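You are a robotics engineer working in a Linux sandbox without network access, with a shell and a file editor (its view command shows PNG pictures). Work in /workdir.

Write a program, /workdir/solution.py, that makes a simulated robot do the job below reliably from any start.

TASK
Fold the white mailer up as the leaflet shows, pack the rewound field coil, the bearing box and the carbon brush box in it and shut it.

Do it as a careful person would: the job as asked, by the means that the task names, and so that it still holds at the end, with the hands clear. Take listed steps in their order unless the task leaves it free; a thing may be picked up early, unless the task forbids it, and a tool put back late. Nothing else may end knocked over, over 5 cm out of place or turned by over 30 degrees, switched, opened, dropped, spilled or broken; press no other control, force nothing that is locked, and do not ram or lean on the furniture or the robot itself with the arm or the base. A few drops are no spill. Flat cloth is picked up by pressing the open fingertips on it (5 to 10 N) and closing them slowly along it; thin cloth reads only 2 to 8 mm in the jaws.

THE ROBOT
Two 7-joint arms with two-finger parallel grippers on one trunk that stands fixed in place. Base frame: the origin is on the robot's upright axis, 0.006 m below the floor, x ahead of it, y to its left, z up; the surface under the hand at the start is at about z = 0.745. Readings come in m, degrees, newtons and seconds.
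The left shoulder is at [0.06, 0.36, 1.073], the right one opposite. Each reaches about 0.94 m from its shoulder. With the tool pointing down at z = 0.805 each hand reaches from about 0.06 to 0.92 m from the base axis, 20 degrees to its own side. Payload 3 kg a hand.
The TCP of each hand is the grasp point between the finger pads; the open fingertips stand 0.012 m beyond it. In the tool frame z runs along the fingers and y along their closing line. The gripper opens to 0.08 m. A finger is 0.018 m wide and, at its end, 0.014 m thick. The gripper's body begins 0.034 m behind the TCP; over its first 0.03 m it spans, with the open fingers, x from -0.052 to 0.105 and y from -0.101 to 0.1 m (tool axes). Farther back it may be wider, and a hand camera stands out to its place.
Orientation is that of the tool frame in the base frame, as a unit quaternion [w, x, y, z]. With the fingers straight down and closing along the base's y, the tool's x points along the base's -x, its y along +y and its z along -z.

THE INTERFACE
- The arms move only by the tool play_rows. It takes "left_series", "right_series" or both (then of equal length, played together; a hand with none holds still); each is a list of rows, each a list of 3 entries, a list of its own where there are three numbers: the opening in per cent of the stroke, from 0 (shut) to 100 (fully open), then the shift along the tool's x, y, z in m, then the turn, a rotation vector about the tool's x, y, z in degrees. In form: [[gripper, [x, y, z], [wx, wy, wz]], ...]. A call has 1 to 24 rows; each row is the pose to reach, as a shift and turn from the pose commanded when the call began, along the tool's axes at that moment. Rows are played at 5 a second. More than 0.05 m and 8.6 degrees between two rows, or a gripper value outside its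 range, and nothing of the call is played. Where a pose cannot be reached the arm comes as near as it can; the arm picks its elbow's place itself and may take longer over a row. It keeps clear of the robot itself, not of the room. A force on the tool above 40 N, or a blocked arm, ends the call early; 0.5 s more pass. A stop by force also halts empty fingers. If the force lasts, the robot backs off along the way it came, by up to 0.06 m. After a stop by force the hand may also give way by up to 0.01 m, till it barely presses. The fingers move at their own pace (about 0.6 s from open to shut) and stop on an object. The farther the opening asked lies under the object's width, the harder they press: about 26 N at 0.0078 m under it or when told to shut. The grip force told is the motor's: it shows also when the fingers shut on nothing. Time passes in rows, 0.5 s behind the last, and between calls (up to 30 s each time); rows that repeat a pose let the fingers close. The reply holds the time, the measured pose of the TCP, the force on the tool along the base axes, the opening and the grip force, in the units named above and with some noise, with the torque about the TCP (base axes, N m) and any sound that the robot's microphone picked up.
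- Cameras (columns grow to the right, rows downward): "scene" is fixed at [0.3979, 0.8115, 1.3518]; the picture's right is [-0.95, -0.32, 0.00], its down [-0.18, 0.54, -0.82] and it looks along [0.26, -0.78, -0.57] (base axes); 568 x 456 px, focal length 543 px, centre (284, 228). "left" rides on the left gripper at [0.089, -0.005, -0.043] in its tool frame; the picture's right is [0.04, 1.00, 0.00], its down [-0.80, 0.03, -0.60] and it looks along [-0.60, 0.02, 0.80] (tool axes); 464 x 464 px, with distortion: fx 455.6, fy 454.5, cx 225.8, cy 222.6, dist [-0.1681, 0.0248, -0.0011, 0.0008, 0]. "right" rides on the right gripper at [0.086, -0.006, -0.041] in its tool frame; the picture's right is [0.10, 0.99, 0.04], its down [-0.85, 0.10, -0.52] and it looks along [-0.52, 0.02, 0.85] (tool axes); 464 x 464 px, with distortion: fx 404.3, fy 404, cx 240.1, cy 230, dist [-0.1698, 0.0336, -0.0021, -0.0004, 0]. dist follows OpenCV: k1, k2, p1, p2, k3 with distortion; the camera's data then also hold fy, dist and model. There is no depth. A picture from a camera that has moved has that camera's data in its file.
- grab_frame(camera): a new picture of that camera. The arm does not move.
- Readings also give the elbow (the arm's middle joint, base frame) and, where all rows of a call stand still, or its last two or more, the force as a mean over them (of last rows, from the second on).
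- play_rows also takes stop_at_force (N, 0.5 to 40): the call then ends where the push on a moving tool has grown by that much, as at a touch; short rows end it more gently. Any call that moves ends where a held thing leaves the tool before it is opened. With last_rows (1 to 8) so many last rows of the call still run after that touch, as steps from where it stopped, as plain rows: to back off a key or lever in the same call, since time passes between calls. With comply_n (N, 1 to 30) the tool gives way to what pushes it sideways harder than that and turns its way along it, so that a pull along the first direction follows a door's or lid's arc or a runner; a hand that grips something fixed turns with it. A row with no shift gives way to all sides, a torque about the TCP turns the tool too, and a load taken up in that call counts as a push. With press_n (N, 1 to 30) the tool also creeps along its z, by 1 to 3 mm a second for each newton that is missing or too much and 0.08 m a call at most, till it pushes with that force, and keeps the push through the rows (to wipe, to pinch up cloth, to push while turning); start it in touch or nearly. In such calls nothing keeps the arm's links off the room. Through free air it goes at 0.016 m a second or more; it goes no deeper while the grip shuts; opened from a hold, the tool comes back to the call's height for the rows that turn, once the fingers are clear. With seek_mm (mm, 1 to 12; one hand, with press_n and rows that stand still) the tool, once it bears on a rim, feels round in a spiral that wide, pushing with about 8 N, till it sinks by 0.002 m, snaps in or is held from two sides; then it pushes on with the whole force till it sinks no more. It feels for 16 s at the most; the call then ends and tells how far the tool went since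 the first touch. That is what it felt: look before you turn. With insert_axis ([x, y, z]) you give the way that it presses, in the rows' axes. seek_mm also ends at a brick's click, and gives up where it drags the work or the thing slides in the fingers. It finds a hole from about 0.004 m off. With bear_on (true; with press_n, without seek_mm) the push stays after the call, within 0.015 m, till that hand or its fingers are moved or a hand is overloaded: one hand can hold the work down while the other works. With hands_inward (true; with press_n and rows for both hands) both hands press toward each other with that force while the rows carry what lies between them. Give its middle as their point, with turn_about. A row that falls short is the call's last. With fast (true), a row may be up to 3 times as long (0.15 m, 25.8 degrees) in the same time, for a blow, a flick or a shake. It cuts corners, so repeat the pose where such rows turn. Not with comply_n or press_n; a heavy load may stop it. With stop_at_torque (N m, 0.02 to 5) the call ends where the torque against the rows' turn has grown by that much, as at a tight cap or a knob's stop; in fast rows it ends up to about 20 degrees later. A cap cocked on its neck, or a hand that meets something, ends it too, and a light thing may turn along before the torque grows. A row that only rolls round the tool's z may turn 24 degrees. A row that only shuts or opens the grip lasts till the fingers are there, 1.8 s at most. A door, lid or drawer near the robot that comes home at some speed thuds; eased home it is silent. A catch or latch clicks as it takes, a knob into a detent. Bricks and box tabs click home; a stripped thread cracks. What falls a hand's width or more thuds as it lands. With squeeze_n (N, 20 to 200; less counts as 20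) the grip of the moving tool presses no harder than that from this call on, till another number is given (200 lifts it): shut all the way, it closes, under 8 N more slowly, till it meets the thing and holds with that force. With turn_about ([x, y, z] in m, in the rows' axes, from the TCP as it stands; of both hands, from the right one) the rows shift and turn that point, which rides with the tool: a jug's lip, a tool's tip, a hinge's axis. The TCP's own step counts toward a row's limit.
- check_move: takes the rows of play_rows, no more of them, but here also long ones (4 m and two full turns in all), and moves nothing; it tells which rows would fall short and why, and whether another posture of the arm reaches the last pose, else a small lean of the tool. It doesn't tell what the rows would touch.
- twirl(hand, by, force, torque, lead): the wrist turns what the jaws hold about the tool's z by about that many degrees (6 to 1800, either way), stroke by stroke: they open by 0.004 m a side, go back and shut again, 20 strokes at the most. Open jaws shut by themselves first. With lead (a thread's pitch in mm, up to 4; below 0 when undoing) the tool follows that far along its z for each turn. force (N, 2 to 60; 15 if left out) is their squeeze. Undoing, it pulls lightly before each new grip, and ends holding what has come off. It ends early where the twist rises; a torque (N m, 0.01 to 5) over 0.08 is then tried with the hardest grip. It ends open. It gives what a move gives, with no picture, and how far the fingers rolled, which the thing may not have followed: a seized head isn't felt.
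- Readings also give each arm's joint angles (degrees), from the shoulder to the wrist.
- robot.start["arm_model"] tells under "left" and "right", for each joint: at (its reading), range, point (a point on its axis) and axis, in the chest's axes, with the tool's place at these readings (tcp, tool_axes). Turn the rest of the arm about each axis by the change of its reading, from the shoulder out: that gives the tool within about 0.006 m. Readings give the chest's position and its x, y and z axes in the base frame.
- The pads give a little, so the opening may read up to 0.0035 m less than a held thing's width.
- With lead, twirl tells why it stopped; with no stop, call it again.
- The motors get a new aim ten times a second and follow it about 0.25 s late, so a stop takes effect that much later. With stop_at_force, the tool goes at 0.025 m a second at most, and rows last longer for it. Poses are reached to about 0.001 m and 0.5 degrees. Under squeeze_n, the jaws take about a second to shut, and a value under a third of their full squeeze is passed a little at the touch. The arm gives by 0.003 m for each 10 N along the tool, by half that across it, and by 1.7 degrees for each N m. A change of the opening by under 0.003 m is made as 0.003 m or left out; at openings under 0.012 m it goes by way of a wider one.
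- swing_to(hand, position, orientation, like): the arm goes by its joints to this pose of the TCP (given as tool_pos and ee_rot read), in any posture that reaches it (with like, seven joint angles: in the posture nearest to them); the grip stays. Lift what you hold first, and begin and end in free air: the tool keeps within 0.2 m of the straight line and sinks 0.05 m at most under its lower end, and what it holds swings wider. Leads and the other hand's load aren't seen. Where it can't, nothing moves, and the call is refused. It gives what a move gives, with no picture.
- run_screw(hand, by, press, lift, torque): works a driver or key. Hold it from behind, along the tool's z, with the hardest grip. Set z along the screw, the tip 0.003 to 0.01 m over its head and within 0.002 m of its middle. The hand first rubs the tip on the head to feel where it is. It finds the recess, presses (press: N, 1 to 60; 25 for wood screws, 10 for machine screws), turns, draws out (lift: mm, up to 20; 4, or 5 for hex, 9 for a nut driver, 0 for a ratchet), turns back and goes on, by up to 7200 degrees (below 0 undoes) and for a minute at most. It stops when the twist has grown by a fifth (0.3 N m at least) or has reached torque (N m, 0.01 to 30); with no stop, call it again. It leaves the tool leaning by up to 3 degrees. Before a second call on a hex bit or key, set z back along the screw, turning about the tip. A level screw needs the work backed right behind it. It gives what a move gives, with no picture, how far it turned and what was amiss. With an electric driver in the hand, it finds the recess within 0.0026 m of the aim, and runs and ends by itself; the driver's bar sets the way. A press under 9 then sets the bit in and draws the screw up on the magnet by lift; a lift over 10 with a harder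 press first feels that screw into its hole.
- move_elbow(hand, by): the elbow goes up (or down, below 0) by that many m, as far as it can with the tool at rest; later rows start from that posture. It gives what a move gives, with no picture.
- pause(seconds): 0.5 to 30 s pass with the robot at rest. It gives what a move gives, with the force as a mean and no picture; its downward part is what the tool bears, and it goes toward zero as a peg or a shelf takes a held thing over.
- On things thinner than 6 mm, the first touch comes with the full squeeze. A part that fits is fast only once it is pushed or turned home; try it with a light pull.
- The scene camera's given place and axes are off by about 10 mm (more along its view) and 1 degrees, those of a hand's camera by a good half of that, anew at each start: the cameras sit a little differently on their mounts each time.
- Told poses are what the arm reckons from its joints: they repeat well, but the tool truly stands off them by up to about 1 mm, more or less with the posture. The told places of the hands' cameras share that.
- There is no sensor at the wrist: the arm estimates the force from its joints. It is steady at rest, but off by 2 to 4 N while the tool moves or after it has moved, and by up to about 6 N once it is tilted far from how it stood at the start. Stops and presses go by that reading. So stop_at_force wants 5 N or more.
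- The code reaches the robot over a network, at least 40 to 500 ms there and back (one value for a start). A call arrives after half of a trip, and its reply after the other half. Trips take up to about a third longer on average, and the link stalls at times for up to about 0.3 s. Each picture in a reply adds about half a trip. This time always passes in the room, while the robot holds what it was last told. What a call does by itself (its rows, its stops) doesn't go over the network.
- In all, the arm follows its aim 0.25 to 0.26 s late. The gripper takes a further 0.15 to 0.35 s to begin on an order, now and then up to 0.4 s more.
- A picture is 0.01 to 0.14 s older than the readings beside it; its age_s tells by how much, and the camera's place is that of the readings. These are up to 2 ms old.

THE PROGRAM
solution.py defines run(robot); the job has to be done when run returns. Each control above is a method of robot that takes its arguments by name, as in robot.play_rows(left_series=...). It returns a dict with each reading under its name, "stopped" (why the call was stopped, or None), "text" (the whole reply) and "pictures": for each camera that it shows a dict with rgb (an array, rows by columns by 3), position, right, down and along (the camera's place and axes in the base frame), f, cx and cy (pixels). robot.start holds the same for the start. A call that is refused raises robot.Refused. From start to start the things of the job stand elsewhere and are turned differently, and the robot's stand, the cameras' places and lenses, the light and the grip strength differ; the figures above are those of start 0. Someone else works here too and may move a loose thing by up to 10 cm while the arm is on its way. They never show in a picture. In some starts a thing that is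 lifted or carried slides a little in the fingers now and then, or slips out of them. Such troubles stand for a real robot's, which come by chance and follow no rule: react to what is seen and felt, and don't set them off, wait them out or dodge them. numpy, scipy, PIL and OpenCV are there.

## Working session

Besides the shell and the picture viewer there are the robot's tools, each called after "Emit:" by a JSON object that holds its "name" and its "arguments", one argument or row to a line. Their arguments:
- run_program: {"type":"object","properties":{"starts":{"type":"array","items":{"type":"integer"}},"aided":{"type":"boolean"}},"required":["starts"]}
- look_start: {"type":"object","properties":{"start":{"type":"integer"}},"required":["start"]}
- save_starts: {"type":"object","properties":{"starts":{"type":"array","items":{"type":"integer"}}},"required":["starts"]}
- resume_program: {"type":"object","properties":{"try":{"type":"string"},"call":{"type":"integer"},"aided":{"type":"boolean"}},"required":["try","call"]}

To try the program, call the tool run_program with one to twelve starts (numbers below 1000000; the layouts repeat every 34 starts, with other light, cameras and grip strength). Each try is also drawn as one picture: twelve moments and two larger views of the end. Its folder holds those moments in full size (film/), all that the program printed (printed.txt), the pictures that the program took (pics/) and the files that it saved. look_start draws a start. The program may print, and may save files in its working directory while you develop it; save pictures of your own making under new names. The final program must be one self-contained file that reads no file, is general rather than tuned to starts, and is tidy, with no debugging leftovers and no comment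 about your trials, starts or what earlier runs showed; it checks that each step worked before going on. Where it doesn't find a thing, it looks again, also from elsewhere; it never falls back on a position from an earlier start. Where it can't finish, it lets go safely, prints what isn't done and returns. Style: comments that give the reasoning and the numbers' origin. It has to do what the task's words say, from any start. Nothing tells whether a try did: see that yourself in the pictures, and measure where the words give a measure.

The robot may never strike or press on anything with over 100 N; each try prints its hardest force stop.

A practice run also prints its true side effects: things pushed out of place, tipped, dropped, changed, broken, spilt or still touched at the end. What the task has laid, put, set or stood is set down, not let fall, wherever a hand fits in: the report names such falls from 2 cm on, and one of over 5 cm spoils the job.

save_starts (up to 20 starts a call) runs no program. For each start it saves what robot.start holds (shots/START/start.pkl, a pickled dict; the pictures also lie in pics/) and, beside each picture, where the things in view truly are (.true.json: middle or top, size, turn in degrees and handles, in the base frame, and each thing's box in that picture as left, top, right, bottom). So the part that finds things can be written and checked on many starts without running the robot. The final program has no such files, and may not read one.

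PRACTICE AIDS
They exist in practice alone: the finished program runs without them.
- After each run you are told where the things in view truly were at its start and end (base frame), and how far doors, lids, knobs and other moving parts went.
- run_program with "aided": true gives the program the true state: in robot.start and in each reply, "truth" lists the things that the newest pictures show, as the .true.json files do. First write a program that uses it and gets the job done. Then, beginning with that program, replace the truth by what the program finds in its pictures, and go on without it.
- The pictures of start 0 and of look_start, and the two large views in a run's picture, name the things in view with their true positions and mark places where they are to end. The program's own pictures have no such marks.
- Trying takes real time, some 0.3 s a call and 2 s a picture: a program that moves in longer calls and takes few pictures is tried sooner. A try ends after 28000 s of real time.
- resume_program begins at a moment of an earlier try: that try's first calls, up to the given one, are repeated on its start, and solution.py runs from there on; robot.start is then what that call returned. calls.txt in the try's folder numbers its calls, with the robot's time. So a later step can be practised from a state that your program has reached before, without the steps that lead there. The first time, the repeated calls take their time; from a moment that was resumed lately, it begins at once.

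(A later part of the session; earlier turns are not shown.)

View /workdir/tmp/a.png

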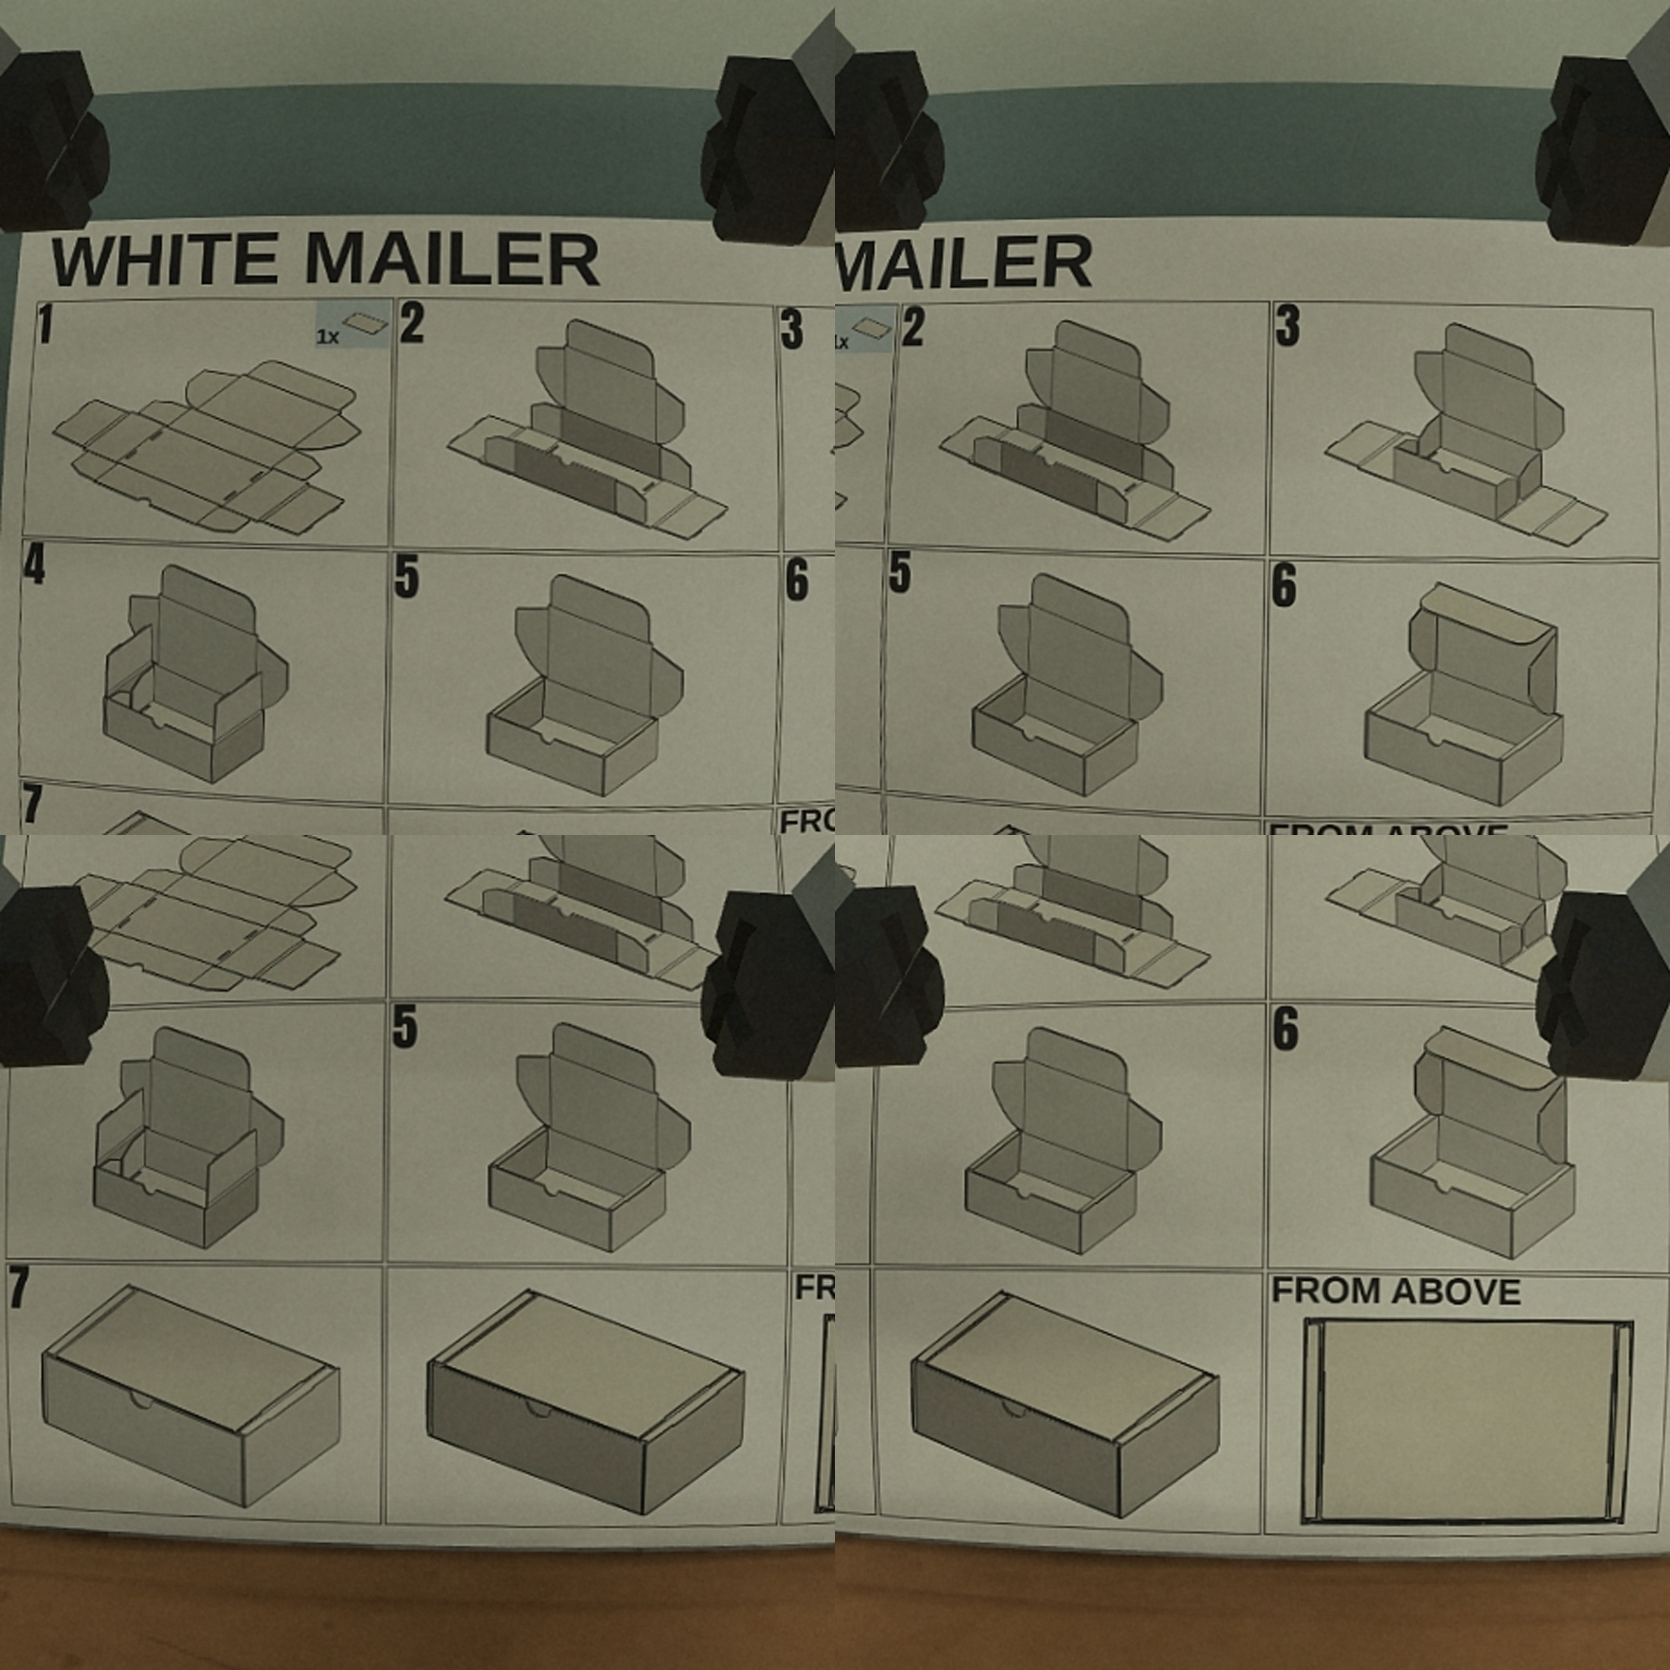

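View /workdir/tmp/b.png

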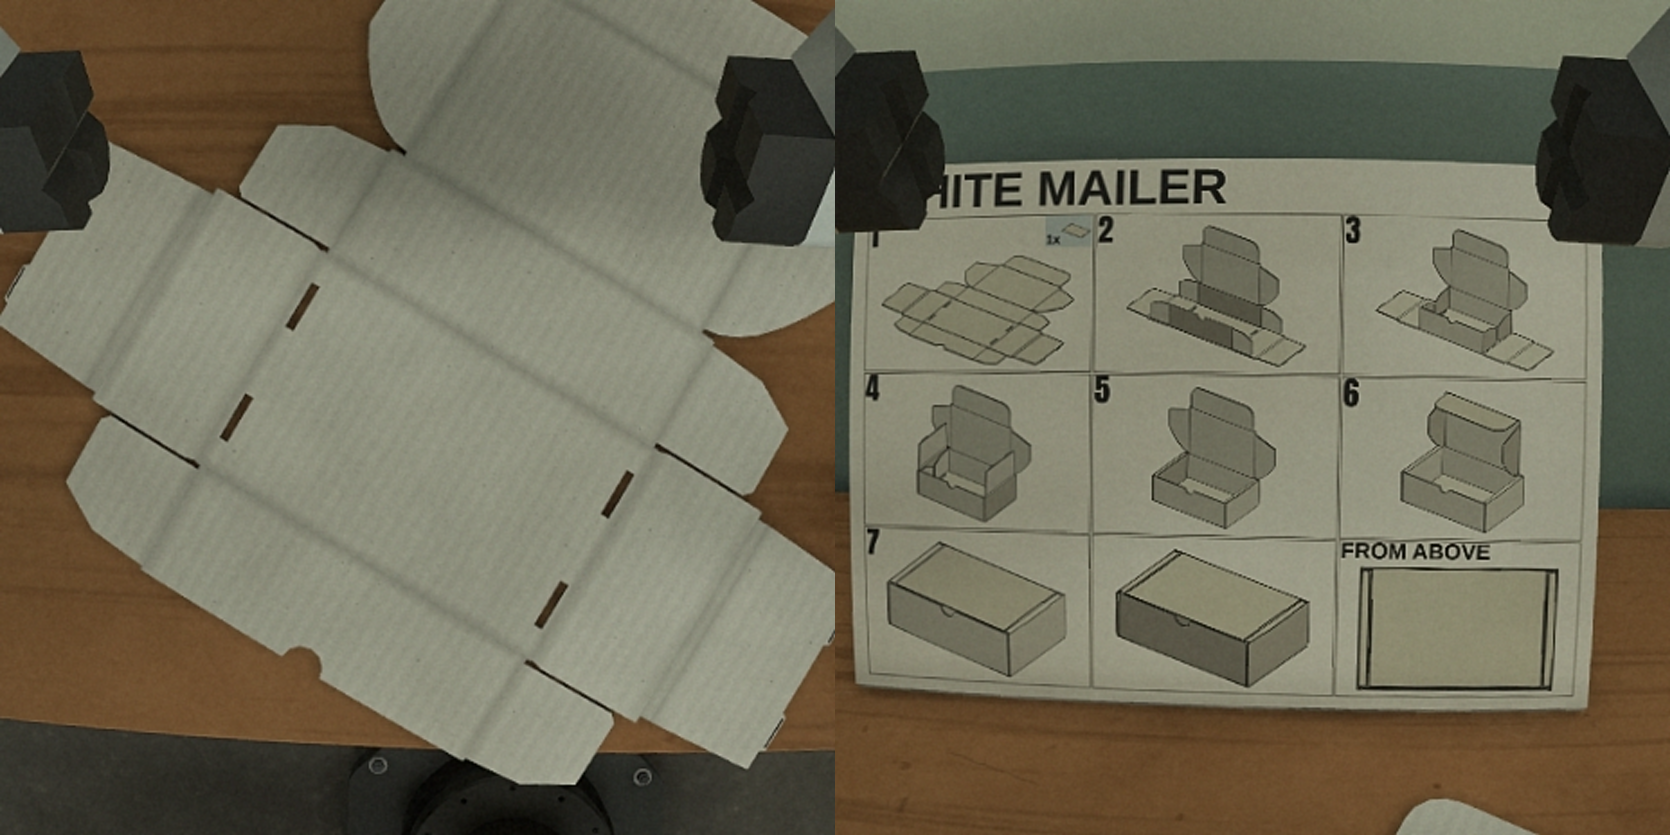

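```bash
mkdir -p /workdir/dev && cd /workdir && cat > dev/lib.py <<'E'
import numpy as np, pickle
from scipy.spatial.transform import Rotation as Rot
HANDS=('left','right')
def unit(v): v=np.asarray(v,float); return v/np.linalg.norm(v)
def rot(axis,deg):
    if isinstance(axis,str): axis=np.eye(3)['xyz'.index(axis)]
    return Rot.from_rotvec(unit(axis)*np.radians(deg)).as_matrix()
def pose(p=(0,0,0),R=None):
    T=np.eye(4); T[:3,3]=p
    if R is not None: T[:3,:3]=R
    return T
def inv(T): return pose(-T[:3,:3].T@T[:3,3],T[:3,:3].T)
def app(T,p): return np.asarray(p,float)@T[:3,:3].T+T[:3,3]
def rotvec(R): return np.degrees(Rot.from_matrix(R).as_rotvec())
def aim(z,x):
    z=unit(z); x=np.asarray(x,float); x=unit(x-z*(z@x)); return np.array([x,np.cross(z,x),z]).T
def blend(A,B,t):
    return pose(A[:3,3]+(B[:3,3]-A[:3,3])*t,A[:3,:3]@Rot.from_rotvec(np.radians(rotvec(A[:3,:3].T@B[:3,:3]))*t).as_matrix())
def at(p,R,pt=(0,0,12)):
    return pose(np.asarray(p,float)-R@np.asarray(pt,float),R)
SHORT={'front wall':'F','back wall':'B','lid':'L','tuck flap':'T'}
for s in ('left','right'):
    for a,b in (('front ear','fe'),('back ear','be'),('outer wall','o'),('wall top','t'),('inner wall','i'),('lid wing','w')): SHORT[s+' '+a]=s[0]+b
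class Bot:
    """mm everywhere"""
    def __init__(s,robot):
        s.robot=robot; s.r=robot.start; s.truth=robot.start.get('truth'); s.n=0
        s.cmd={h:s.meas(h) for h in HANDS}; s.grip={h:min(80,max(0,s.r[h+'_gripper_width']*1000)) for h in HANDS}
        s.M=np.eye(4); s.log=[]
    def meas(s,h):
        q=s.r[h+'_ee_rot']; return pose(np.array(s.r[h+'_tool_pos'])*1000,Rot.from_quat([q[1],q[2],q[3],q[0]]).as_matrix())
    def force(s,h): return np.array(s.r.get(h+'_mean force',s.r[h+'_wrist_force']))
    def call(s,name,**k):
        r=getattr(s.robot,name)(**k); s.n+=1
        if 'truth' in r: s.truth=r['truth']
        if 'time_s' in r:
            s.r=r
            extra={a:b for a,b in r.items() if not a.startswith(('left_','right_','chest','left joints','right joints')) and a not in('text','time_s','truth','pictures') and b}
            if extra: print('   !',s.n,extra)
        return r
    def pic(s,c): return s.call('grab_frame',camera=c)['pictures'][c]
    def swing(s,h,T,like=None):
        T=s.M@T; q=Rot.from_matrix(T[:3,:3]).as_quat()
        k={} if like is None else {'like':list(map(float,like))}
        s.call('swing_to',hand=h,position=list(T[:3,3]/1000),orientation=[q[3],q[0],q[1],q[2]],**k); s.cmd[h]=s.meas(h)
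    def go(s,left=None,right=None,gl=None,gr=None,step=20,turn=8,hold=0,**opt):
        P={}; G={'left':gl,'right':gr}
        for h,p in (('left',left),('right',right)):
            if p is None and G[h] is None: continue
            if p is None: P[h]=[s.cmd[h]]
            else: P[h]=[s.M@T for T in (p if isinstance(p,list) else [p])]
        n=max(len(p) for p in P.values())
        for h in P:
            P[h]=[s.cmd[h]]+P[h]+[P[h][-1]]*(n-len(P[h]))
            if G[h] is not None: s.grip[h]=G[h]
        rows={h:[] for h in P}
        for i in range(n):
            k=1
            for h in P:
                D=inv(P[h][i])@P[h][i+1]; k=max(k,int(np.ceil(np.linalg.norm(D[:3,3])/step-1e-6)),int(np.ceil(np.linalg.norm(rotvec(D[:3,:3]))/turn-1e-6)))
            for h in P: rows[h]+=[blend(P[h][i],P[h][i+1],(j+1)/k) for j in range(k)]
        for h in P: rows[h]+=[rows[h][-1]]*hold
        N=len(rows[h])
        for a in range(0,N,24):
            k={}
            for h in P:
                I=inv(s.cmd[h]); k[h+'_series']=[[float(s.grip[h]/.8),((I@T)[:3,3]/1000).tolist(),rotvec((I@T)[:3,:3]).tolist()] for T in rows[h][a:a+24]]
            r=s.call('play_rows',**k,**opt)
            for h in P:
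                s.cmd[h]=rows[h][a:a+24][-1]
                if r['stopped'] or 'press_n' in opt or 'comply_n' in opt or any('short' in a for a in r): s.sync(h)
            if r['stopped']: return r['stopped']
    def sync(s,h):
        T=s.meas(h); f=T[:3,:3].T@s.force(h); s.cmd[h]=T@pose(-f*[.15,.15,.3]*(np.linalg.norm(f)>4))
    def thing(s,n): return next((t for t in s.truth if t['name']==n),None)
    def true_frame(s):
        m=s.thing('white mailer'); return pose([m['centre'][0]*1000,m['centre'][1]*1000,m['foot_top_z'][0]*1000],rot('z',m['yaw']))
    def angles(s): return {SHORT[t['name'][13:]]:t['now'] for t in s.truth if 'now' in t}
    def loc(s,h): return inv(s.M)@s.cmd[h]
    def say(s,tag,hands=HANDS):
        o=f'{s.n} {tag} t={s.r["time_s"]}'
        I=inv(s.M)
        for h in hands:
            T=I@s.meas(h); e=T[:3,3]-s.loc(h)[:3,3]
            f=lambda v,d=1:','.join(f'{x:.{d}f}' for x in v)
            o+=f' {h[0].upper()}[{f(app(T,[0,0,12]))} e{f(e)} F{f(I[:3,:3]@s.force(h))}]'
        if s.truth:
            m=s.thing('white mailer')
            if m: o+=f' box {f(app(I,np.array(m["centre"])*1000),0)} y{m["yaw"]:.0f} t{m["tilt"]}'
            o+=' '+' '.join(f'{k}={v:.0f}' for k,v in sorted(s.angles().items()) if abs(v)>.9)
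        print(o)
        s.log.append(dict(n=s.n,tag=tag,M=s.M.copy(),r={k:v for k,v in s.r.items() if k!='pictures'},truth=s.truth)); pickle.dump(s.log,open('log.pkl','wb'))
E
cat > solution.py <<'E'
import sys; sys.path.insert(0,'/workdir/dev')
from lib import *
def run(robot):
    b=Bot(robot); b.M=b.true_frame(); print(sorted(b.angles()))
    RL=rot('x',-15)@aim([0,0,-1],[0,-1,0])
    RR=rot('y',10)@aim([0,0,-1],[1,0,0])
    b.go(left=at([-120,0,100],RL),right=at([60,-160,100],RR),gr=0,step=40); b.say('above')
    b.go(left=at([-120,0,15],RL),right=at([60,-100,15],RR),hold=2); b.say('near')
    for z in (8,7,6,5,4,3,2):
        b.go(left=at([-120,0,z],RL),right=at([60,-100,z],RR),hold=2); b.say(f'z{z}')
    b.go(right=at([60,-100,15],RR),hold=2); b.say('up')
    b.go(right=at([60,-100,-5],RR),stop_at_force=6,step=2); b.say('touch')
    b.call('pause',seconds=1); b.say('pause')
    b.go(right=at([60,-100,15],RR),hold=2); b.say('up')
    b.go(right=at([60,-100,7],RR),hold=2); b.say('up')
    b.go(right=b.loc('right'),hold=8,press_n=10); b.say('press')
    b.call('pause',seconds=1); b.say('pause')
    b.go(right=at([60,-100,15],RR),hold=2); b.say('up')
    for c in ('scene','left','right'): b.pic(c)
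E
```

```text
(no output)
```

Emit:
{"name": "run_program", "arguments": {
  "starts": [21],
  "aided": true
}}

```text
start 21: the program ran to its end; ended at 32 s after 20 calls; force stops 0; side effects: mb box is still touched; mb box left side is still touched; mb box left roll is still touched; picture: runs/004_start21/film.png
truly, at the start (base frame, m): white mailer middle [0.529, 0.145, 0.751], turned -123.0 degrees; rewound field coil middle [0.653, -0.119, 0.758], turned 55.0 degrees; white mailer inside top [0.533, 0.142, 0.752], turned -123.0 degrees; bearing box middle [0.718, 0.428, 0.758], turned -138.0 degrees; carbon brush box middle [0.46, -0.213, 0.758], turned -63.0 degrees; white mailer right lid wing middle [0.624, -0.049, 0.751], turned to 0.0 degrees (shut 90.0, open 0.0); white mailer left front ear middle [0.519, 0.297, 0.751], turned to -0.0 degrees (shut 90.0, open 0.0); white mailer left wall top middle [0.619, 0.283, 0.751], turned to 0.0 degrees (shut 90.0, open 0.0); white mailer left inner wall middle [0.638, 0.311, 0.751], turned to 0.0 degrees (shut 90.0, open 0.0); white mailer left outer wall middle [0.6, 0.253, 0.751], turned to 0.0 degrees (shut 90.0, open 0.0); white mailer right back ear middle [0.539, -0.008, 0.751], turned to 0.0 degrees (shut 90.0, open 0.0); white mailer tuck flap middle [0.757, -0.004, 0.751], turned to -0.0 degrees (shut 90.0, open 0.0); white mailer left back ear middle [0.673, 0.197, 0.751], turned to 0.0 degrees (shut 90.0, open 0.0); white mailer front wall middle [0.451, 0.195, 0.751], turned to 0.0 degrees (shut 90.0, open 0.0); white mailer lid middle [0.684, 0.044, 0.751], turned to -0.0 degrees (shut 90.0, open 0.0); scrap tray middle [0.741, -0.484, 0.761], turned -35.0 degrees
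truly, at the end (base frame, m): white mailer middle [0.53, 0.145, 0.751], turned -123.0 degrees; rewound field coil middle [0.653, -0.119, 0.758], turned 55.0 degrees; white mailer inside top [0.533, 0.143, 0.752], turned -123.0 degrees; bearing box middle [0.718, 0.428, 0.758], turned -138.0 degrees; carbon brush box middle [0.46, -0.213, 0.758], turned -63.0 degrees; white mailer left outer wall middle [0.601, 0.254, 0.751], turned to -0.0 degrees (shut 90.0, open 0.0); white mailer left wall top middle [0.62, 0.283, 0.751], turned to 0.0 degrees (shut 90.0, open 0.0); white mailer right front ear middle [0.386, 0.093, 0.751], turned to 0.0 degrees (shut 90.0, open 0.0); white mailer front wall middle [0.452, 0.196, 0.751], turned to 0.0 degrees (shut 90.0, open 0.0); white mailer left inner wall middle [0.639, 0.312, 0.751], turned to -0.0 degrees (shut 90.0, open 0.0); white mailer left back ear middle [0.673, 0.198, 0.751], turned to 0.0 degrees (shut 90.0, open 0.0); white mailer left front ear middle [0.52, 0.298, 0.751], turned to 0.0 degrees (shut 90.0, open 0.0); white mailer right outer wall middle [0.459, 0.037, 0.751], turned to 0.0 degrees (shut 90.0, open 0.0); white mailer back wall middle [0.608, 0.094, 0.751], turned to -0.0 degrees (shut 90.0, open 0.0); white mailer left lid wing middle [0.745, 0.136, 0.751], turned to 0.0 degrees (shut 90.0, open 0.0); white mailer right back ear middle [0.539, -0.007, 0.751], turned to 0.0 degrees (shut 90.0, open 0.0)
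truly, parts that move: white mailer right lid wing turns from 90 (shut) to 0 (open) degrees: 0 at the start, 0 to 0 on the way, 0 at the end; white mailer left front ear turns from 90 (shut) to 0 (open) degrees: -0 at the start, -0 to -0 on the way, 0 at the end; white mailer left wall top turns from 90 (shut) to 0 (open) degrees: 0 at the start, 0 to 0 on the way, 0 at the end; white mailer left inner wall turns from 90 (shut) to 0 (open) degrees: 0 at the start, 0 to 0 on the way, -0 at the end; white mailer left outer wall turns from 90 (shut) to 0 (open) degrees: 0 at the start, 0 to 0 on the way, -0 at the end; white mailer right back ear turns from 90 (shut) to 0 (open) degrees: 0 at the start, 0 to 0 on the way, 0 at the end; white mailer tuck flap turns from 90 (shut) to 0 (open) degrees: -0 at the start, -0 to -0 on the way, -0 at the end; white mailer left back ear turns from 90 (shut) to 0 (open) degrees: 0 at the start, 0 to 0 on the way, 0 at the end
 t=4.0 L[-119.3,-0.3,99.7 e0.7,-0.3,-0.3 F0.7,0.4,-0.4] R[60.5,-159.7,99.6 e0.5,0.2,-0.4 F2.9,0.2,-0.3] box 0,0,2 y-123 t0 
2 near t=7.2 L[-119.9,-0.2,15.3 e0.1,-0.2,0.3 F0.9,0.4,-0.9] R[60.0,-99.8,15.3 e0.0,0.1,0.3 F-0.1,0.5,-1.5] box 0,0,2 y-123 t0 
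3 z8 t=8.6 L[-120.3,-0.2,7.6 e-0.3,-0.2,-0.4 F0.7,0.2,0.1] R[60.2,-100.2,8.3 e0.3,-0.2,0.3 F1.3,0.5,1.6] box 0,0,2 y-123 t0 
4 z7 t=9.9 L[-120.1,0.1,6.5 e-0.1,0.1,-0.5 F0.5,0.3,0.4] R[60.2,-100.0,6.8 e0.2,0.0,-0.2 F0.5,0.1,1.4] box 0,0,2 y-123 t0 
5 z6 t=11.3 L[-120.2,-0.1,5.5 e-0.2,-0.1,-0.5 F0.2,0.3,0.4] R[60.3,-99.9,5.9 e0.3,0.1,-0.1 F0.4,-0.1,1.4] box 0,0,2 y-123 t0 
6 z5 t=12.7 L[-120.3,-0.0,5.2 e-0.3,-0.0,0.2 F0.1,0.1,2.1] R[60.4,-100.1,5.4 e0.4,-0.1,0.4 F1.8,-0.8,2.2] box 0,0,2 y-123 t0 
7 z4 t=14.1 L[-120.2,0.0,5.2 e-0.2,0.0,1.2 F0.1,-0.3,3.4] R[60.4,-100.1,5.3 e0.4,-0.1,1.3 F1.8,-0.7,3.9] box 0,0,2 y-123 t0 
8 z3 t=15.4 L[-120.2,0.0,5.2 e-0.2,0.0,2.2 F0.3,-1.3,5.8] R[60.4,-100.1,5.3 e0.4,-0.1,2.3 F2.4,-0.6,6.1] box 0,0,2 y-123 t0 
9 z2 t=16.8 L[-120.2,0.0,5.1 e-0.2,0.0,3.1 F0.6,-2.3,8.2] R[60.4,-100.1,5.3 e0.4,-0.1,3.3 F3.2,-0.6,8.2] box 0,0,2 y-123 t0 
10 up t=18.2 L[-120.2,0.0,5.1 e-0.2,0.0,3.1 F0.8,-2.4,8.3] R[60.3,-100.4,15.0 e0.4,-0.4,-0.0 F2.8,0.9,-1.7] box 0,0,2 y-123 t0 
   ! 11 {'stopped': "stopped in row 7 (right hand): the force on the tool changed by as much as was asked; the commanded pose now lies on the row's line, as far along as the tool got", 'stopped in row 7 (right hand)': "the force on the tool changed by as much as was asked; the commanded pose now lies on the row's line, as far along as the tool got"}
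11 touch t=20.3 L[-120.2,-0.2,5.2 e-0.2,-0.2,3.2 F0.0,0.1,1.1] R[60.6,-99.8,5.1 e0.0,0.0,0.0 F1.9,2.3,1.1] box 0,0,2 y-123 t0 
12 pause t=22.1 L[-120.3,-0.0,5.3 e-0.3,-0.0,3.3 F0.1,0.1,0.9] R[60.5,-99.7,5.1 e0.0,0.0,0.0 F1.8,2.2,0.9] box 0,0,2 y-123 t0 
13 up t=23.5 L[-120.2,0.0,5.3 e-0.2,0.0,3.3 F0.1,0.3,0.9] R[60.5,-100.4,15.2 e0.5,-0.4,0.2 F2.8,1.5,-3.3] box 0,0,2 y-123 t0 
14 up t=24.9 L[-120.2,0.0,5.3 e-0.2,0.0,3.3 F0.2,0.2,0.9] R[60.4,-100.3,7.1 e0.4,-0.3,0.1 F-0.2,1.2,-0.4] box 0,0,2 y-123 t0 
15 press t=27.5 L[-120.1,0.0,5.3 e-0.1,0.0,3.3 F0.1,0.4,0.6] R[58.0,-100.1,5.1 e0.9,0.1,2.6 F4.4,1.0,8.6] box -1,1,2 y-123 t0 
16 pause t=29.2 L[-120.1,-0.0,5.3 e-0.1,-0.0,3.3 F0.0,0.4,0.4] R[58.0,-100.1,5.1 e0.9,0.1,2.6 F5.0,1.0,10.8] box -1,1,2 y-123 t0 
17 up t=30.5 L[-120.3,-0.0,5.3 e-0.3,-0.0,3.3 F0.2,0.3,0.8] R[61.3,-100.3,12.1 e1.3,-0.3,-2.9 F1.1,1.3,-1.3] box -1,1,2 y-123 t0
```

```bash
cd /workdir && cat >> dev/lib.py <<'E'
def cam_pose(b,h,cam,target,down):
    """tool pose (in b.M frame) that puts the camera at cam looking at target"""
    if not hasattr(b,'mount'): b.mount={}
    if h not in b.mount:
        pic=b.robot.start['pictures'].get(h)
        if pic is not None:
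            st=b.robot.start; q=st[h+'_ee_rot']; T=pose(np.array(st[h+'_tool_pos'])*1000,Rot.from_quat([q[1],q[2],q[3],q[0]]).as_matrix())
        else: pic=b.pic(h); T=b.meas(h)
        b.mount[h]=inv(T)@pose(pic['position']*1000,aim(pic['along'],pic['right']))
    a=unit(np.array(target,float)-cam); d=np.array(down,float)
    return pose(cam,aim(a,np.cross(d,a)))@inv(b.mount[h])
E
cat > solution.py <<'E'
import sys; sys.path.insert(0,'/workdir/dev')
from lib import *
def run(robot):
    b=Bot(robot); b.M=b.true_frame()
    for h,c in (('right',[110,190]),('right',[60,240]),('right',[150,30]),('left',[-150,-40]),('left',[-30,-60])):
        dn=inv(b.M)[:3,:3]@[1,0,0]
        b.go(**{h:cam_pose(b,h,np.array([*c,240.])-dn*50,[*c,0],dn)},step=40); b.pic(h)
        if c==[150,30]: b.go(right=at([250,-100,200],rot('y',10)@aim([0,0,-1],[1,0,0])),step=40)
    b.pic('scene')
    RL=rot('x',-15)@aim([0,0,-1],[0,-1,0])
    RR=rot('x',5)@aim([0,0,-1],[1,0,0])
    pad=[0,40,12]
    b.go(left=at([-120,0,100],RL),right=at([50,-135,100],RR,pad),step=40); b.say('above')
    b.go(left=at([-120,0,15],RL),right=at([50,-135,15],RR,pad),hold=2); b.say('near')
    b.go(left=at([-120,0,0],RL),right=at([50,-132,3],RR,pad),hold=2,step=5); b.say('near')
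    for z in (2,1,0,1.5):
        b.go(right=at([50,-132,z],RR,pad),hold=2); b.say(f'z{z}',['right'])
    for y in (-126,-125,-124,-123,-122.5):
        b.go(right=at([50,y,z],RR,pad),hold=2); b.say(f'y{y}',['right'])
    for a in (5,10,20,30,45):
        a_=np.radians(a)
        b.go(right=at([50,-61.5-61*np.cos(a_),1.5+61*np.sin(a_)],RR,pad),hold=2,step=3); b.say(f'a{a}',['right'])
    for c in ('scene','right'): b.pic(c)
E
```

```text
(no output)
```

Emit:
{"name": "run_program", "arguments": {
  "starts": [21],
  "aided": true
}}

```text
start 21: the program ran to its end; ended at 44 s after 31 calls; force stops 0; side effects: mb box is still touched; mb box left roll is still touched; mb box left inner is still touched; picture: runs/005_start21/film.png
truly, at the start (base frame, m): white mailer middle [0.529, 0.145, 0.751], turned -123.0 degrees; rewound field coil middle [0.653, -0.119, 0.758], turned 55.0 degrees; white mailer inside top [0.533, 0.142, 0.752], turned -123.0 degrees; bearing box middle [0.718, 0.428, 0.758], turned -138.0 degrees; carbon brush box middle [0.46, -0.213, 0.758], turned -63.0 degrees; white mailer right lid wing middle [0.624, -0.049, 0.751], turned to 0.0 degrees (shut 90.0, open 0.0); white mailer left front ear middle [0.519, 0.297, 0.751], turned to -0.0 degrees (shut 90.0, open 0.0); white mailer left wall top middle [0.619, 0.283, 0.751], turned to 0.0 degrees (shut 90.0, open 0.0); white mailer left inner wall middle [0.638, 0.311, 0.751], turned to 0.0 degrees (shut 90.0, open 0.0); white mailer left outer wall middle [0.6, 0.253, 0.751], turned to 0.0 degrees (shut 90.0, open 0.0); white mailer right back ear middle [0.539, -0.008, 0.751], turned to 0.0 degrees (shut 90.0, open 0.0); white mailer tuck flap middle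 [0.757, -0.004, 0.751], turned to -0.0 degrees (shut 90.0, open 0.0); white mailer left back ear middle [0.673, 0.197, 0.751], turned to 0.0 degrees (shut 90.0, open 0.0); white mailer front wall middle [0.451, 0.195, 0.751], turned to 0.0 degrees (shut 90.0, open 0.0); white mailer lid middle [0.684, 0.044, 0.751], turned to -0.0 degrees (shut 90.0, open 0.0); scrap tray middle [0.741, -0.484, 0.761], turned -35.0 degrees
truly, at the end (base frame, m): white mailer middle [0.529, 0.144, 0.751], turned -123.0 degrees; rewound field coil middle [0.653, -0.119, 0.758], turned 55.0 degrees; white mailer inside top [0.533, 0.142, 0.752], turned -123.0 degrees; bearing box middle [0.718, 0.428, 0.758], turned -138.0 degrees; white mailer left outer wall middle [0.6, 0.253, 0.751], turned to -0.0 degrees (shut 90.0, open 0.0); white mailer left wall top middle [0.619, 0.283, 0.751], turned to 0.0 degrees (shut 90.0, open 0.0); white mailer left inner wall middle [0.638, 0.311, 0.751], turned to 0.0 degrees (shut 90.0, open 0.0); white mailer front wall middle [0.452, 0.195, 0.751], turned to 0.0 degrees (shut 90.0, open 0.0); white mailer right front ear middle [0.386, 0.092, 0.751], turned to -0.0 degrees (shut 90.0, open 0.0); white mailer left back ear middle [0.673, 0.197, 0.751], turned to 0.0 degrees (shut 90.0, open 0.0); white mailer left front ear middle [0.519, 0.297, 0.751], turned to 0.0 degrees (shut 90.0, open 0.0); white mailer right outer wall middle [0.459, 0.035, 0.751], turned to -0.0 degrees (shut 90.0, open 0.0); white mailer back wall middle [0.608, 0.094, 0.751], turned to 0.0 degrees (shut 90.0, open 0.0); white mailer left lid wing middle [0.745, 0.136, 0.751], turned to 0.0 degrees (shut 90.0, open 0.0); white mailer right back ear middle [0.54,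 -0.008, 0.751], turned to -0.0 degrees (shut 90.0, open 0.0); white mailer lid middle [0.684, 0.044, 0.751], turned to -0.0 degrees (shut 90.0, open 0.0)
truly, parts that move: white mailer right lid wing turns from 90 (shut) to 0 (open) degrees: 0 at the start, 0 to 0 on the way, 0 at the end; white mailer left front ear turns from 90 (shut) to 0 (open) degrees: -0 at the start, -0 to -0 on the way, 0 at the end; white mailer left wall top turns from 90 (shut) to 0 (open) degrees: 0 at the start, 0 to 0 on the way, 0 at the end; white mailer left inner wall turns from 90 (shut) to 0 (open) degrees: 0 at the start, 0 to 0 on the way, 0 at the end; white mailer left outer wall turns from 90 (shut) to 0 (open) degrees: 0 at the start, 0 to 0 on the way, -0 at the end; white mailer right back ear turns from 90 (shut) to 0 (open) degrees: 0 at the start, 0 to 0 on the way, -0 at the end; white mailer tuck flap turns from 90 (shut) to 0 (open) degrees: -0 at the start, -0 to -0 on the way, -0 at the end; white mailer left back ear turns from 90 (shut) to 0 (open) degrees: 0 at the start, 0 to 0 on the way, 0 at the end
   ! 3 {'right hand out of reach, approached as far as the arm can': 'row 2 (row 2: the arm is stretched; short by 0.011 m and 0.0 degrees)'}
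13 above t=17.7 L[-120.4,-0.3,100.1 e-0.4,-0.2,0.1 F1.3,0.2,-1.1] R[58.1,-103.1,103.4 e8.1,-8.0,-0.0 F3.4,-0.2,-0.1] box 0,0,2 y-123 t0 
14 near t=19.9 L[-120.2,-0.1,14.4 e-0.1,-0.0,-0.6 F0.9,0.8,-1.0] R[57.8,-102.6,17.8 e7.8,-7.5,-0.6 F0.8,1.6,0.0] box 0,0,2 y-123 t0 
15 near t=21.7 L[-120.7,0.6,5.1 e-0.7,0.6,5.1 F1.8,-4.5,12.4] R[58.0,-99.7,6.6 e8.0,-7.5,0.2 F1.4,2.8,1.4] box 0,0,2 y-123 t0 
16 z2 t=23.1 R[58.0,-100.0,5.5 e8.0,-7.8,0.1 F1.3,2.4,0.4] box 1,1,2 y-123 t0 
17 z1 t=24.4 R[58.1,-100.2,5.2 e8.1,-8.0,0.8 F1.4,2.1,1.3] box 1,1,2 y-123 t0 
18 z0 t=25.8 R[57.9,-100.1,4.9 e7.9,-7.9,1.5 F4.2,1.7,4.8] box 1,1,2 y-123 t0 
19 z1.5 t=27.2 R[58.2,-100.3,5.2 e8.2,-8.2,0.3 F1.1,3.1,0.8] box 1,1,2 y-123 t0 
20 y-126 t=28.5 R[58.2,-94.1,5.0 e8.2,-7.9,0.1 F1.7,-0.3,1.1] box 1,1,2 y-123 t0 
21 y-125 t=29.9 R[58.4,-92.9,5.2 e8.4,-7.8,0.3 F-0.1,-0.4,-0.7] box 1,1,2 y-123 t0 
22 y-124 t=31.3 R[57.9,-92.1,4.8 e7.9,-7.9,-0.1 F1.0,-0.7,0.2] box 1,1,2 y-123 t0 
23 y-123 t=32.7 R[57.8,-90.7,5.3 e7.8,-7.5,0.4 F0.2,0.7,0.2] box 1,1,2 y-123 t0 
24 y-122.5 t=34.1 R[57.8,-90.7,5.3 e7.8,-8.0,0.4 F-0.1,0.9,0.1] box 1,1,2 y-123 t0 
25 a5 t=35.6 R[57.8,-90.4,10.4 e7.8,-8.0,0.1 F1.8,1.4,-3.6] box 1,1,2 y-123 t0 
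26 a10 t=37.2 R[57.8,-89.5,15.5 e7.8,-7.7,-0.0 F1.6,2.1,-2.6] box 1,1,2 y-123 t0 
27 a20 t=39.2 R[58.2,-87.1,25.7 e8.2,-8.1,-0.1 F2.6,0.7,-2.4] box 1,1,2 y-123 t0 
28 a30 t=41.1 R[58.2,-82.5,35.0 e8.2,-8.1,-0.4 F2.8,0.6,-3.0] box 1,1,2 y-123 t0 
29 a45 t=43.5 R[58.0,-72.5,47.9 e8.0,-7.7,-0.2 F0.9,0.2,-1.9] box 1,1,2 y-123 t0
```

```bash
cd /workdir && sed -i "s/any('short' in a for a in r)/any('out of reach' in a and a.startswith(h) for a in r)/" dev/lib.py && ls runs/005_start21/pics/*.png && cat > dev/vis.py <<'E'
import json,cv2,numpy as np
from lib import *
def load(path):
    d=json.load(open(path.replace('.png','.json'))); d={k:(np.array(v) if isinstance(v,list) else v) for k,v in d.items()}
    d['rgb']=cv2.imread(path)[:,:,::-1].copy(); return d
def project(pic,P):
    Q=(np.asarray(P,float)-pic['position']*1000)@np.array([pic['right'],pic['down'],pic['along']]).T
    x=Q[...,0]/Q[...,2]; y=Q[...,1]/Q[...,2]
    if 'dist' in pic:
        k1,k2,p1,p2,k3=pic['dist']; r=x*x+y*y; g=1+k1*r+k2*r*r+k3*r**3
        g=np.where(r>1.2,10,g)
        x,y=x*g+2*p1*x*y+p2*(r+2*x*x),y*g+p1*(r+2*y*y)+2*p2*x*y
    return np.stack([pic['f']*x+pic['cx'],pic.get('fy',pic['f'])*y+pic['cy']],-1)
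def rectify(pic,M,x0,x1,y0,y1,s,z=3):
    X,Y=np.meshgrid(np.arange(x0,x1,1/s),np.arange(y1,y0,-1/s))
    uv=project(pic,app(M,np.stack([X,Y,X*0+z],-1))).astype(np.float32)
    return cv2.remap(pic['rgb'],uv[...,0],uv[...,1],cv2.INTER_CUBIC)
E
cd dev && python3 -c "
from vis import *
import glob
M=pose([529,145,749.5],rot('z',-123))
fs=[f for f in sorted(glob.glob('../runs/005_start21/pics/*.png')) if '000' not in f[-14:]]
print(fs)
ims=[rectify(load(f),M,-250,250,-150,320,1.2) for f in fs[:6]]
cv2.imwrite('../tmp/a.png',np.vstack([np.hstack(ims[:3]),np.hstack(ims[3:])])[:,:,::-1])
"
```

```text
runs/005_start21/pics/000_left.png
runs/005_start21/pics/000_right.png
runs/005_start21/pics/000_scene.png
runs/005_start21/pics/002_right.png
runs/005_start21/pics/004_right.png
runs/005_start21/pics/007_right.png
runs/005_start21/pics/011_left.png
runs/005_start21/pics/013_left.png
runs/005_start21/pics/014_scene.png
runs/005_start21/pics/036_scene.png
runs/005_start21/pics/037_right.png
['../runs/005_start21/pics/002_right.png', '../runs/005_start21/pics/004_right.png', '../runs/005_start21/pics/007_right.png', '../runs/005_start21/pics/011_left.png', '../runs/005_start21/pics/013_left.png', '../runs/005_start21/pics/014_scene.png', '../runs/005_start21/pics/036_scene.png', '../runs/005_start21/pics/037_right.png']
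```

View /workdir/tmp/a.png

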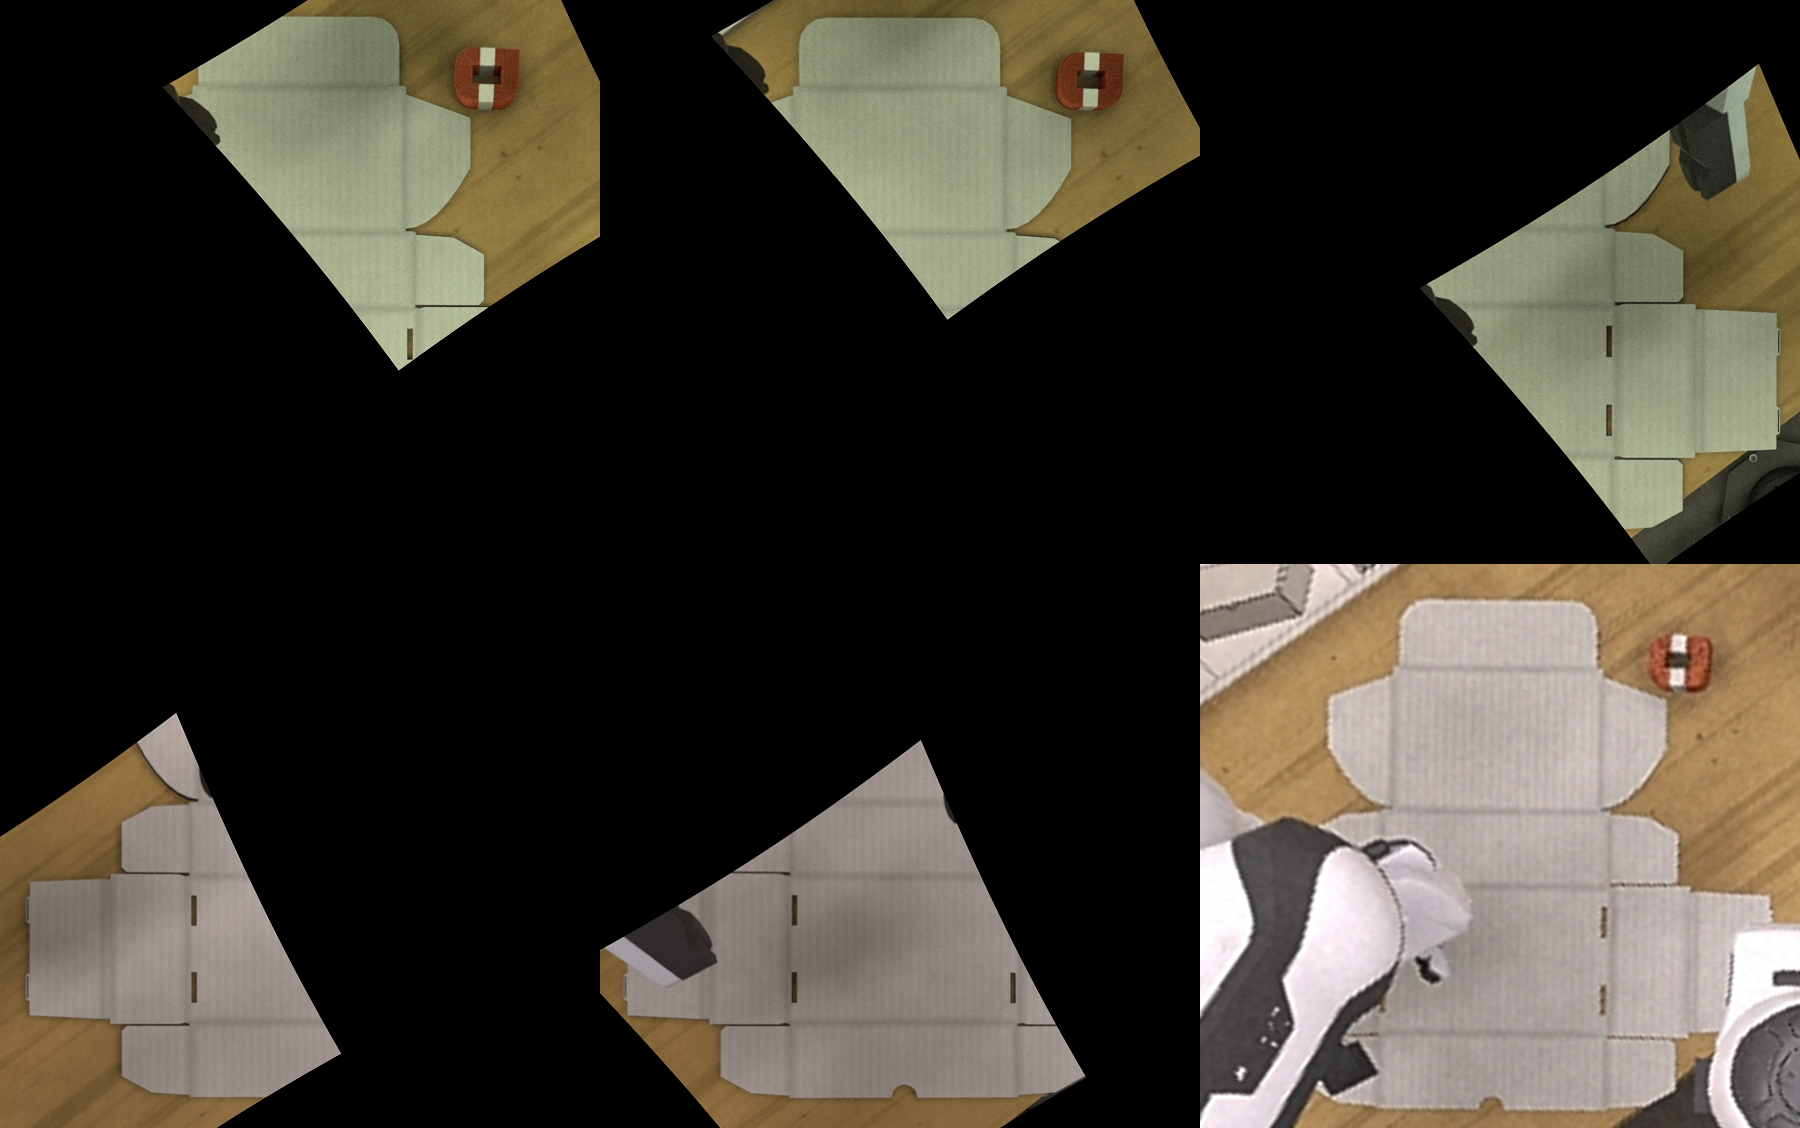

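```bash
cd /workdir/dev && python3 -c "
from vis import *
M=pose([529,145,749.5],rot('z',-123))
def g(f,x0,x1,y0,y1,s=5):
    im=rectify(load('../runs/005_start21/pics/'+f),M,x0,x1,y0,y1,s).copy(); o=im.copy()
    for x in range(x0,x1,10): cv2.line(o,((x-x0)*s,0),((x-x0)*s,9999),(0,0,255),1); cv2.putText(im,str(x),((x-x0)*s,12),0,.4,(255,0,0))
    for y in range(y0,y1,10): cv2.line(o,(0,(y1-y)*s),(9999,(y1-y)*s),(0,0,255),1); cv2.putText(im,str(y),(0,(y1-y)*s),0,.4,(255,0,0))
    return cv2.addWeighted(im,.8,o,.2,0)
cv2.imwrite('../tmp/a.png',np.hstack([g('002_right.png',40,170,110,320),g('007_right.png',70,250,-70,140)])[:,:,::-1])
"; cd ..; python3 - <<'E'
s=open('solution.py').read()
a=s.index("    for h,c in"); e=s.index("    RL=")
s=s[:a]+s[e:]
s=s.replace("    for c in ('scene','right'): b.pic(c)\n","""    for a in (60,75,90):
        b.go(right=at([50,-61.5-48/np.tan(np.radians(a)),48],RR,pad),hold=2,step=3); b.say(f'a{a}',['right'])
    b.go(right=at([50,-130,48],RR,pad),hold=2,step=5); b.say(f'rel',['right'])
    for i in range(3): b.call('pause',seconds=10); b.say('wait',[])
    for c in ('scene','right'): b.pic(c)
""")
open('solution.py','w').write(s)
E
```

```text
(no output)
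```

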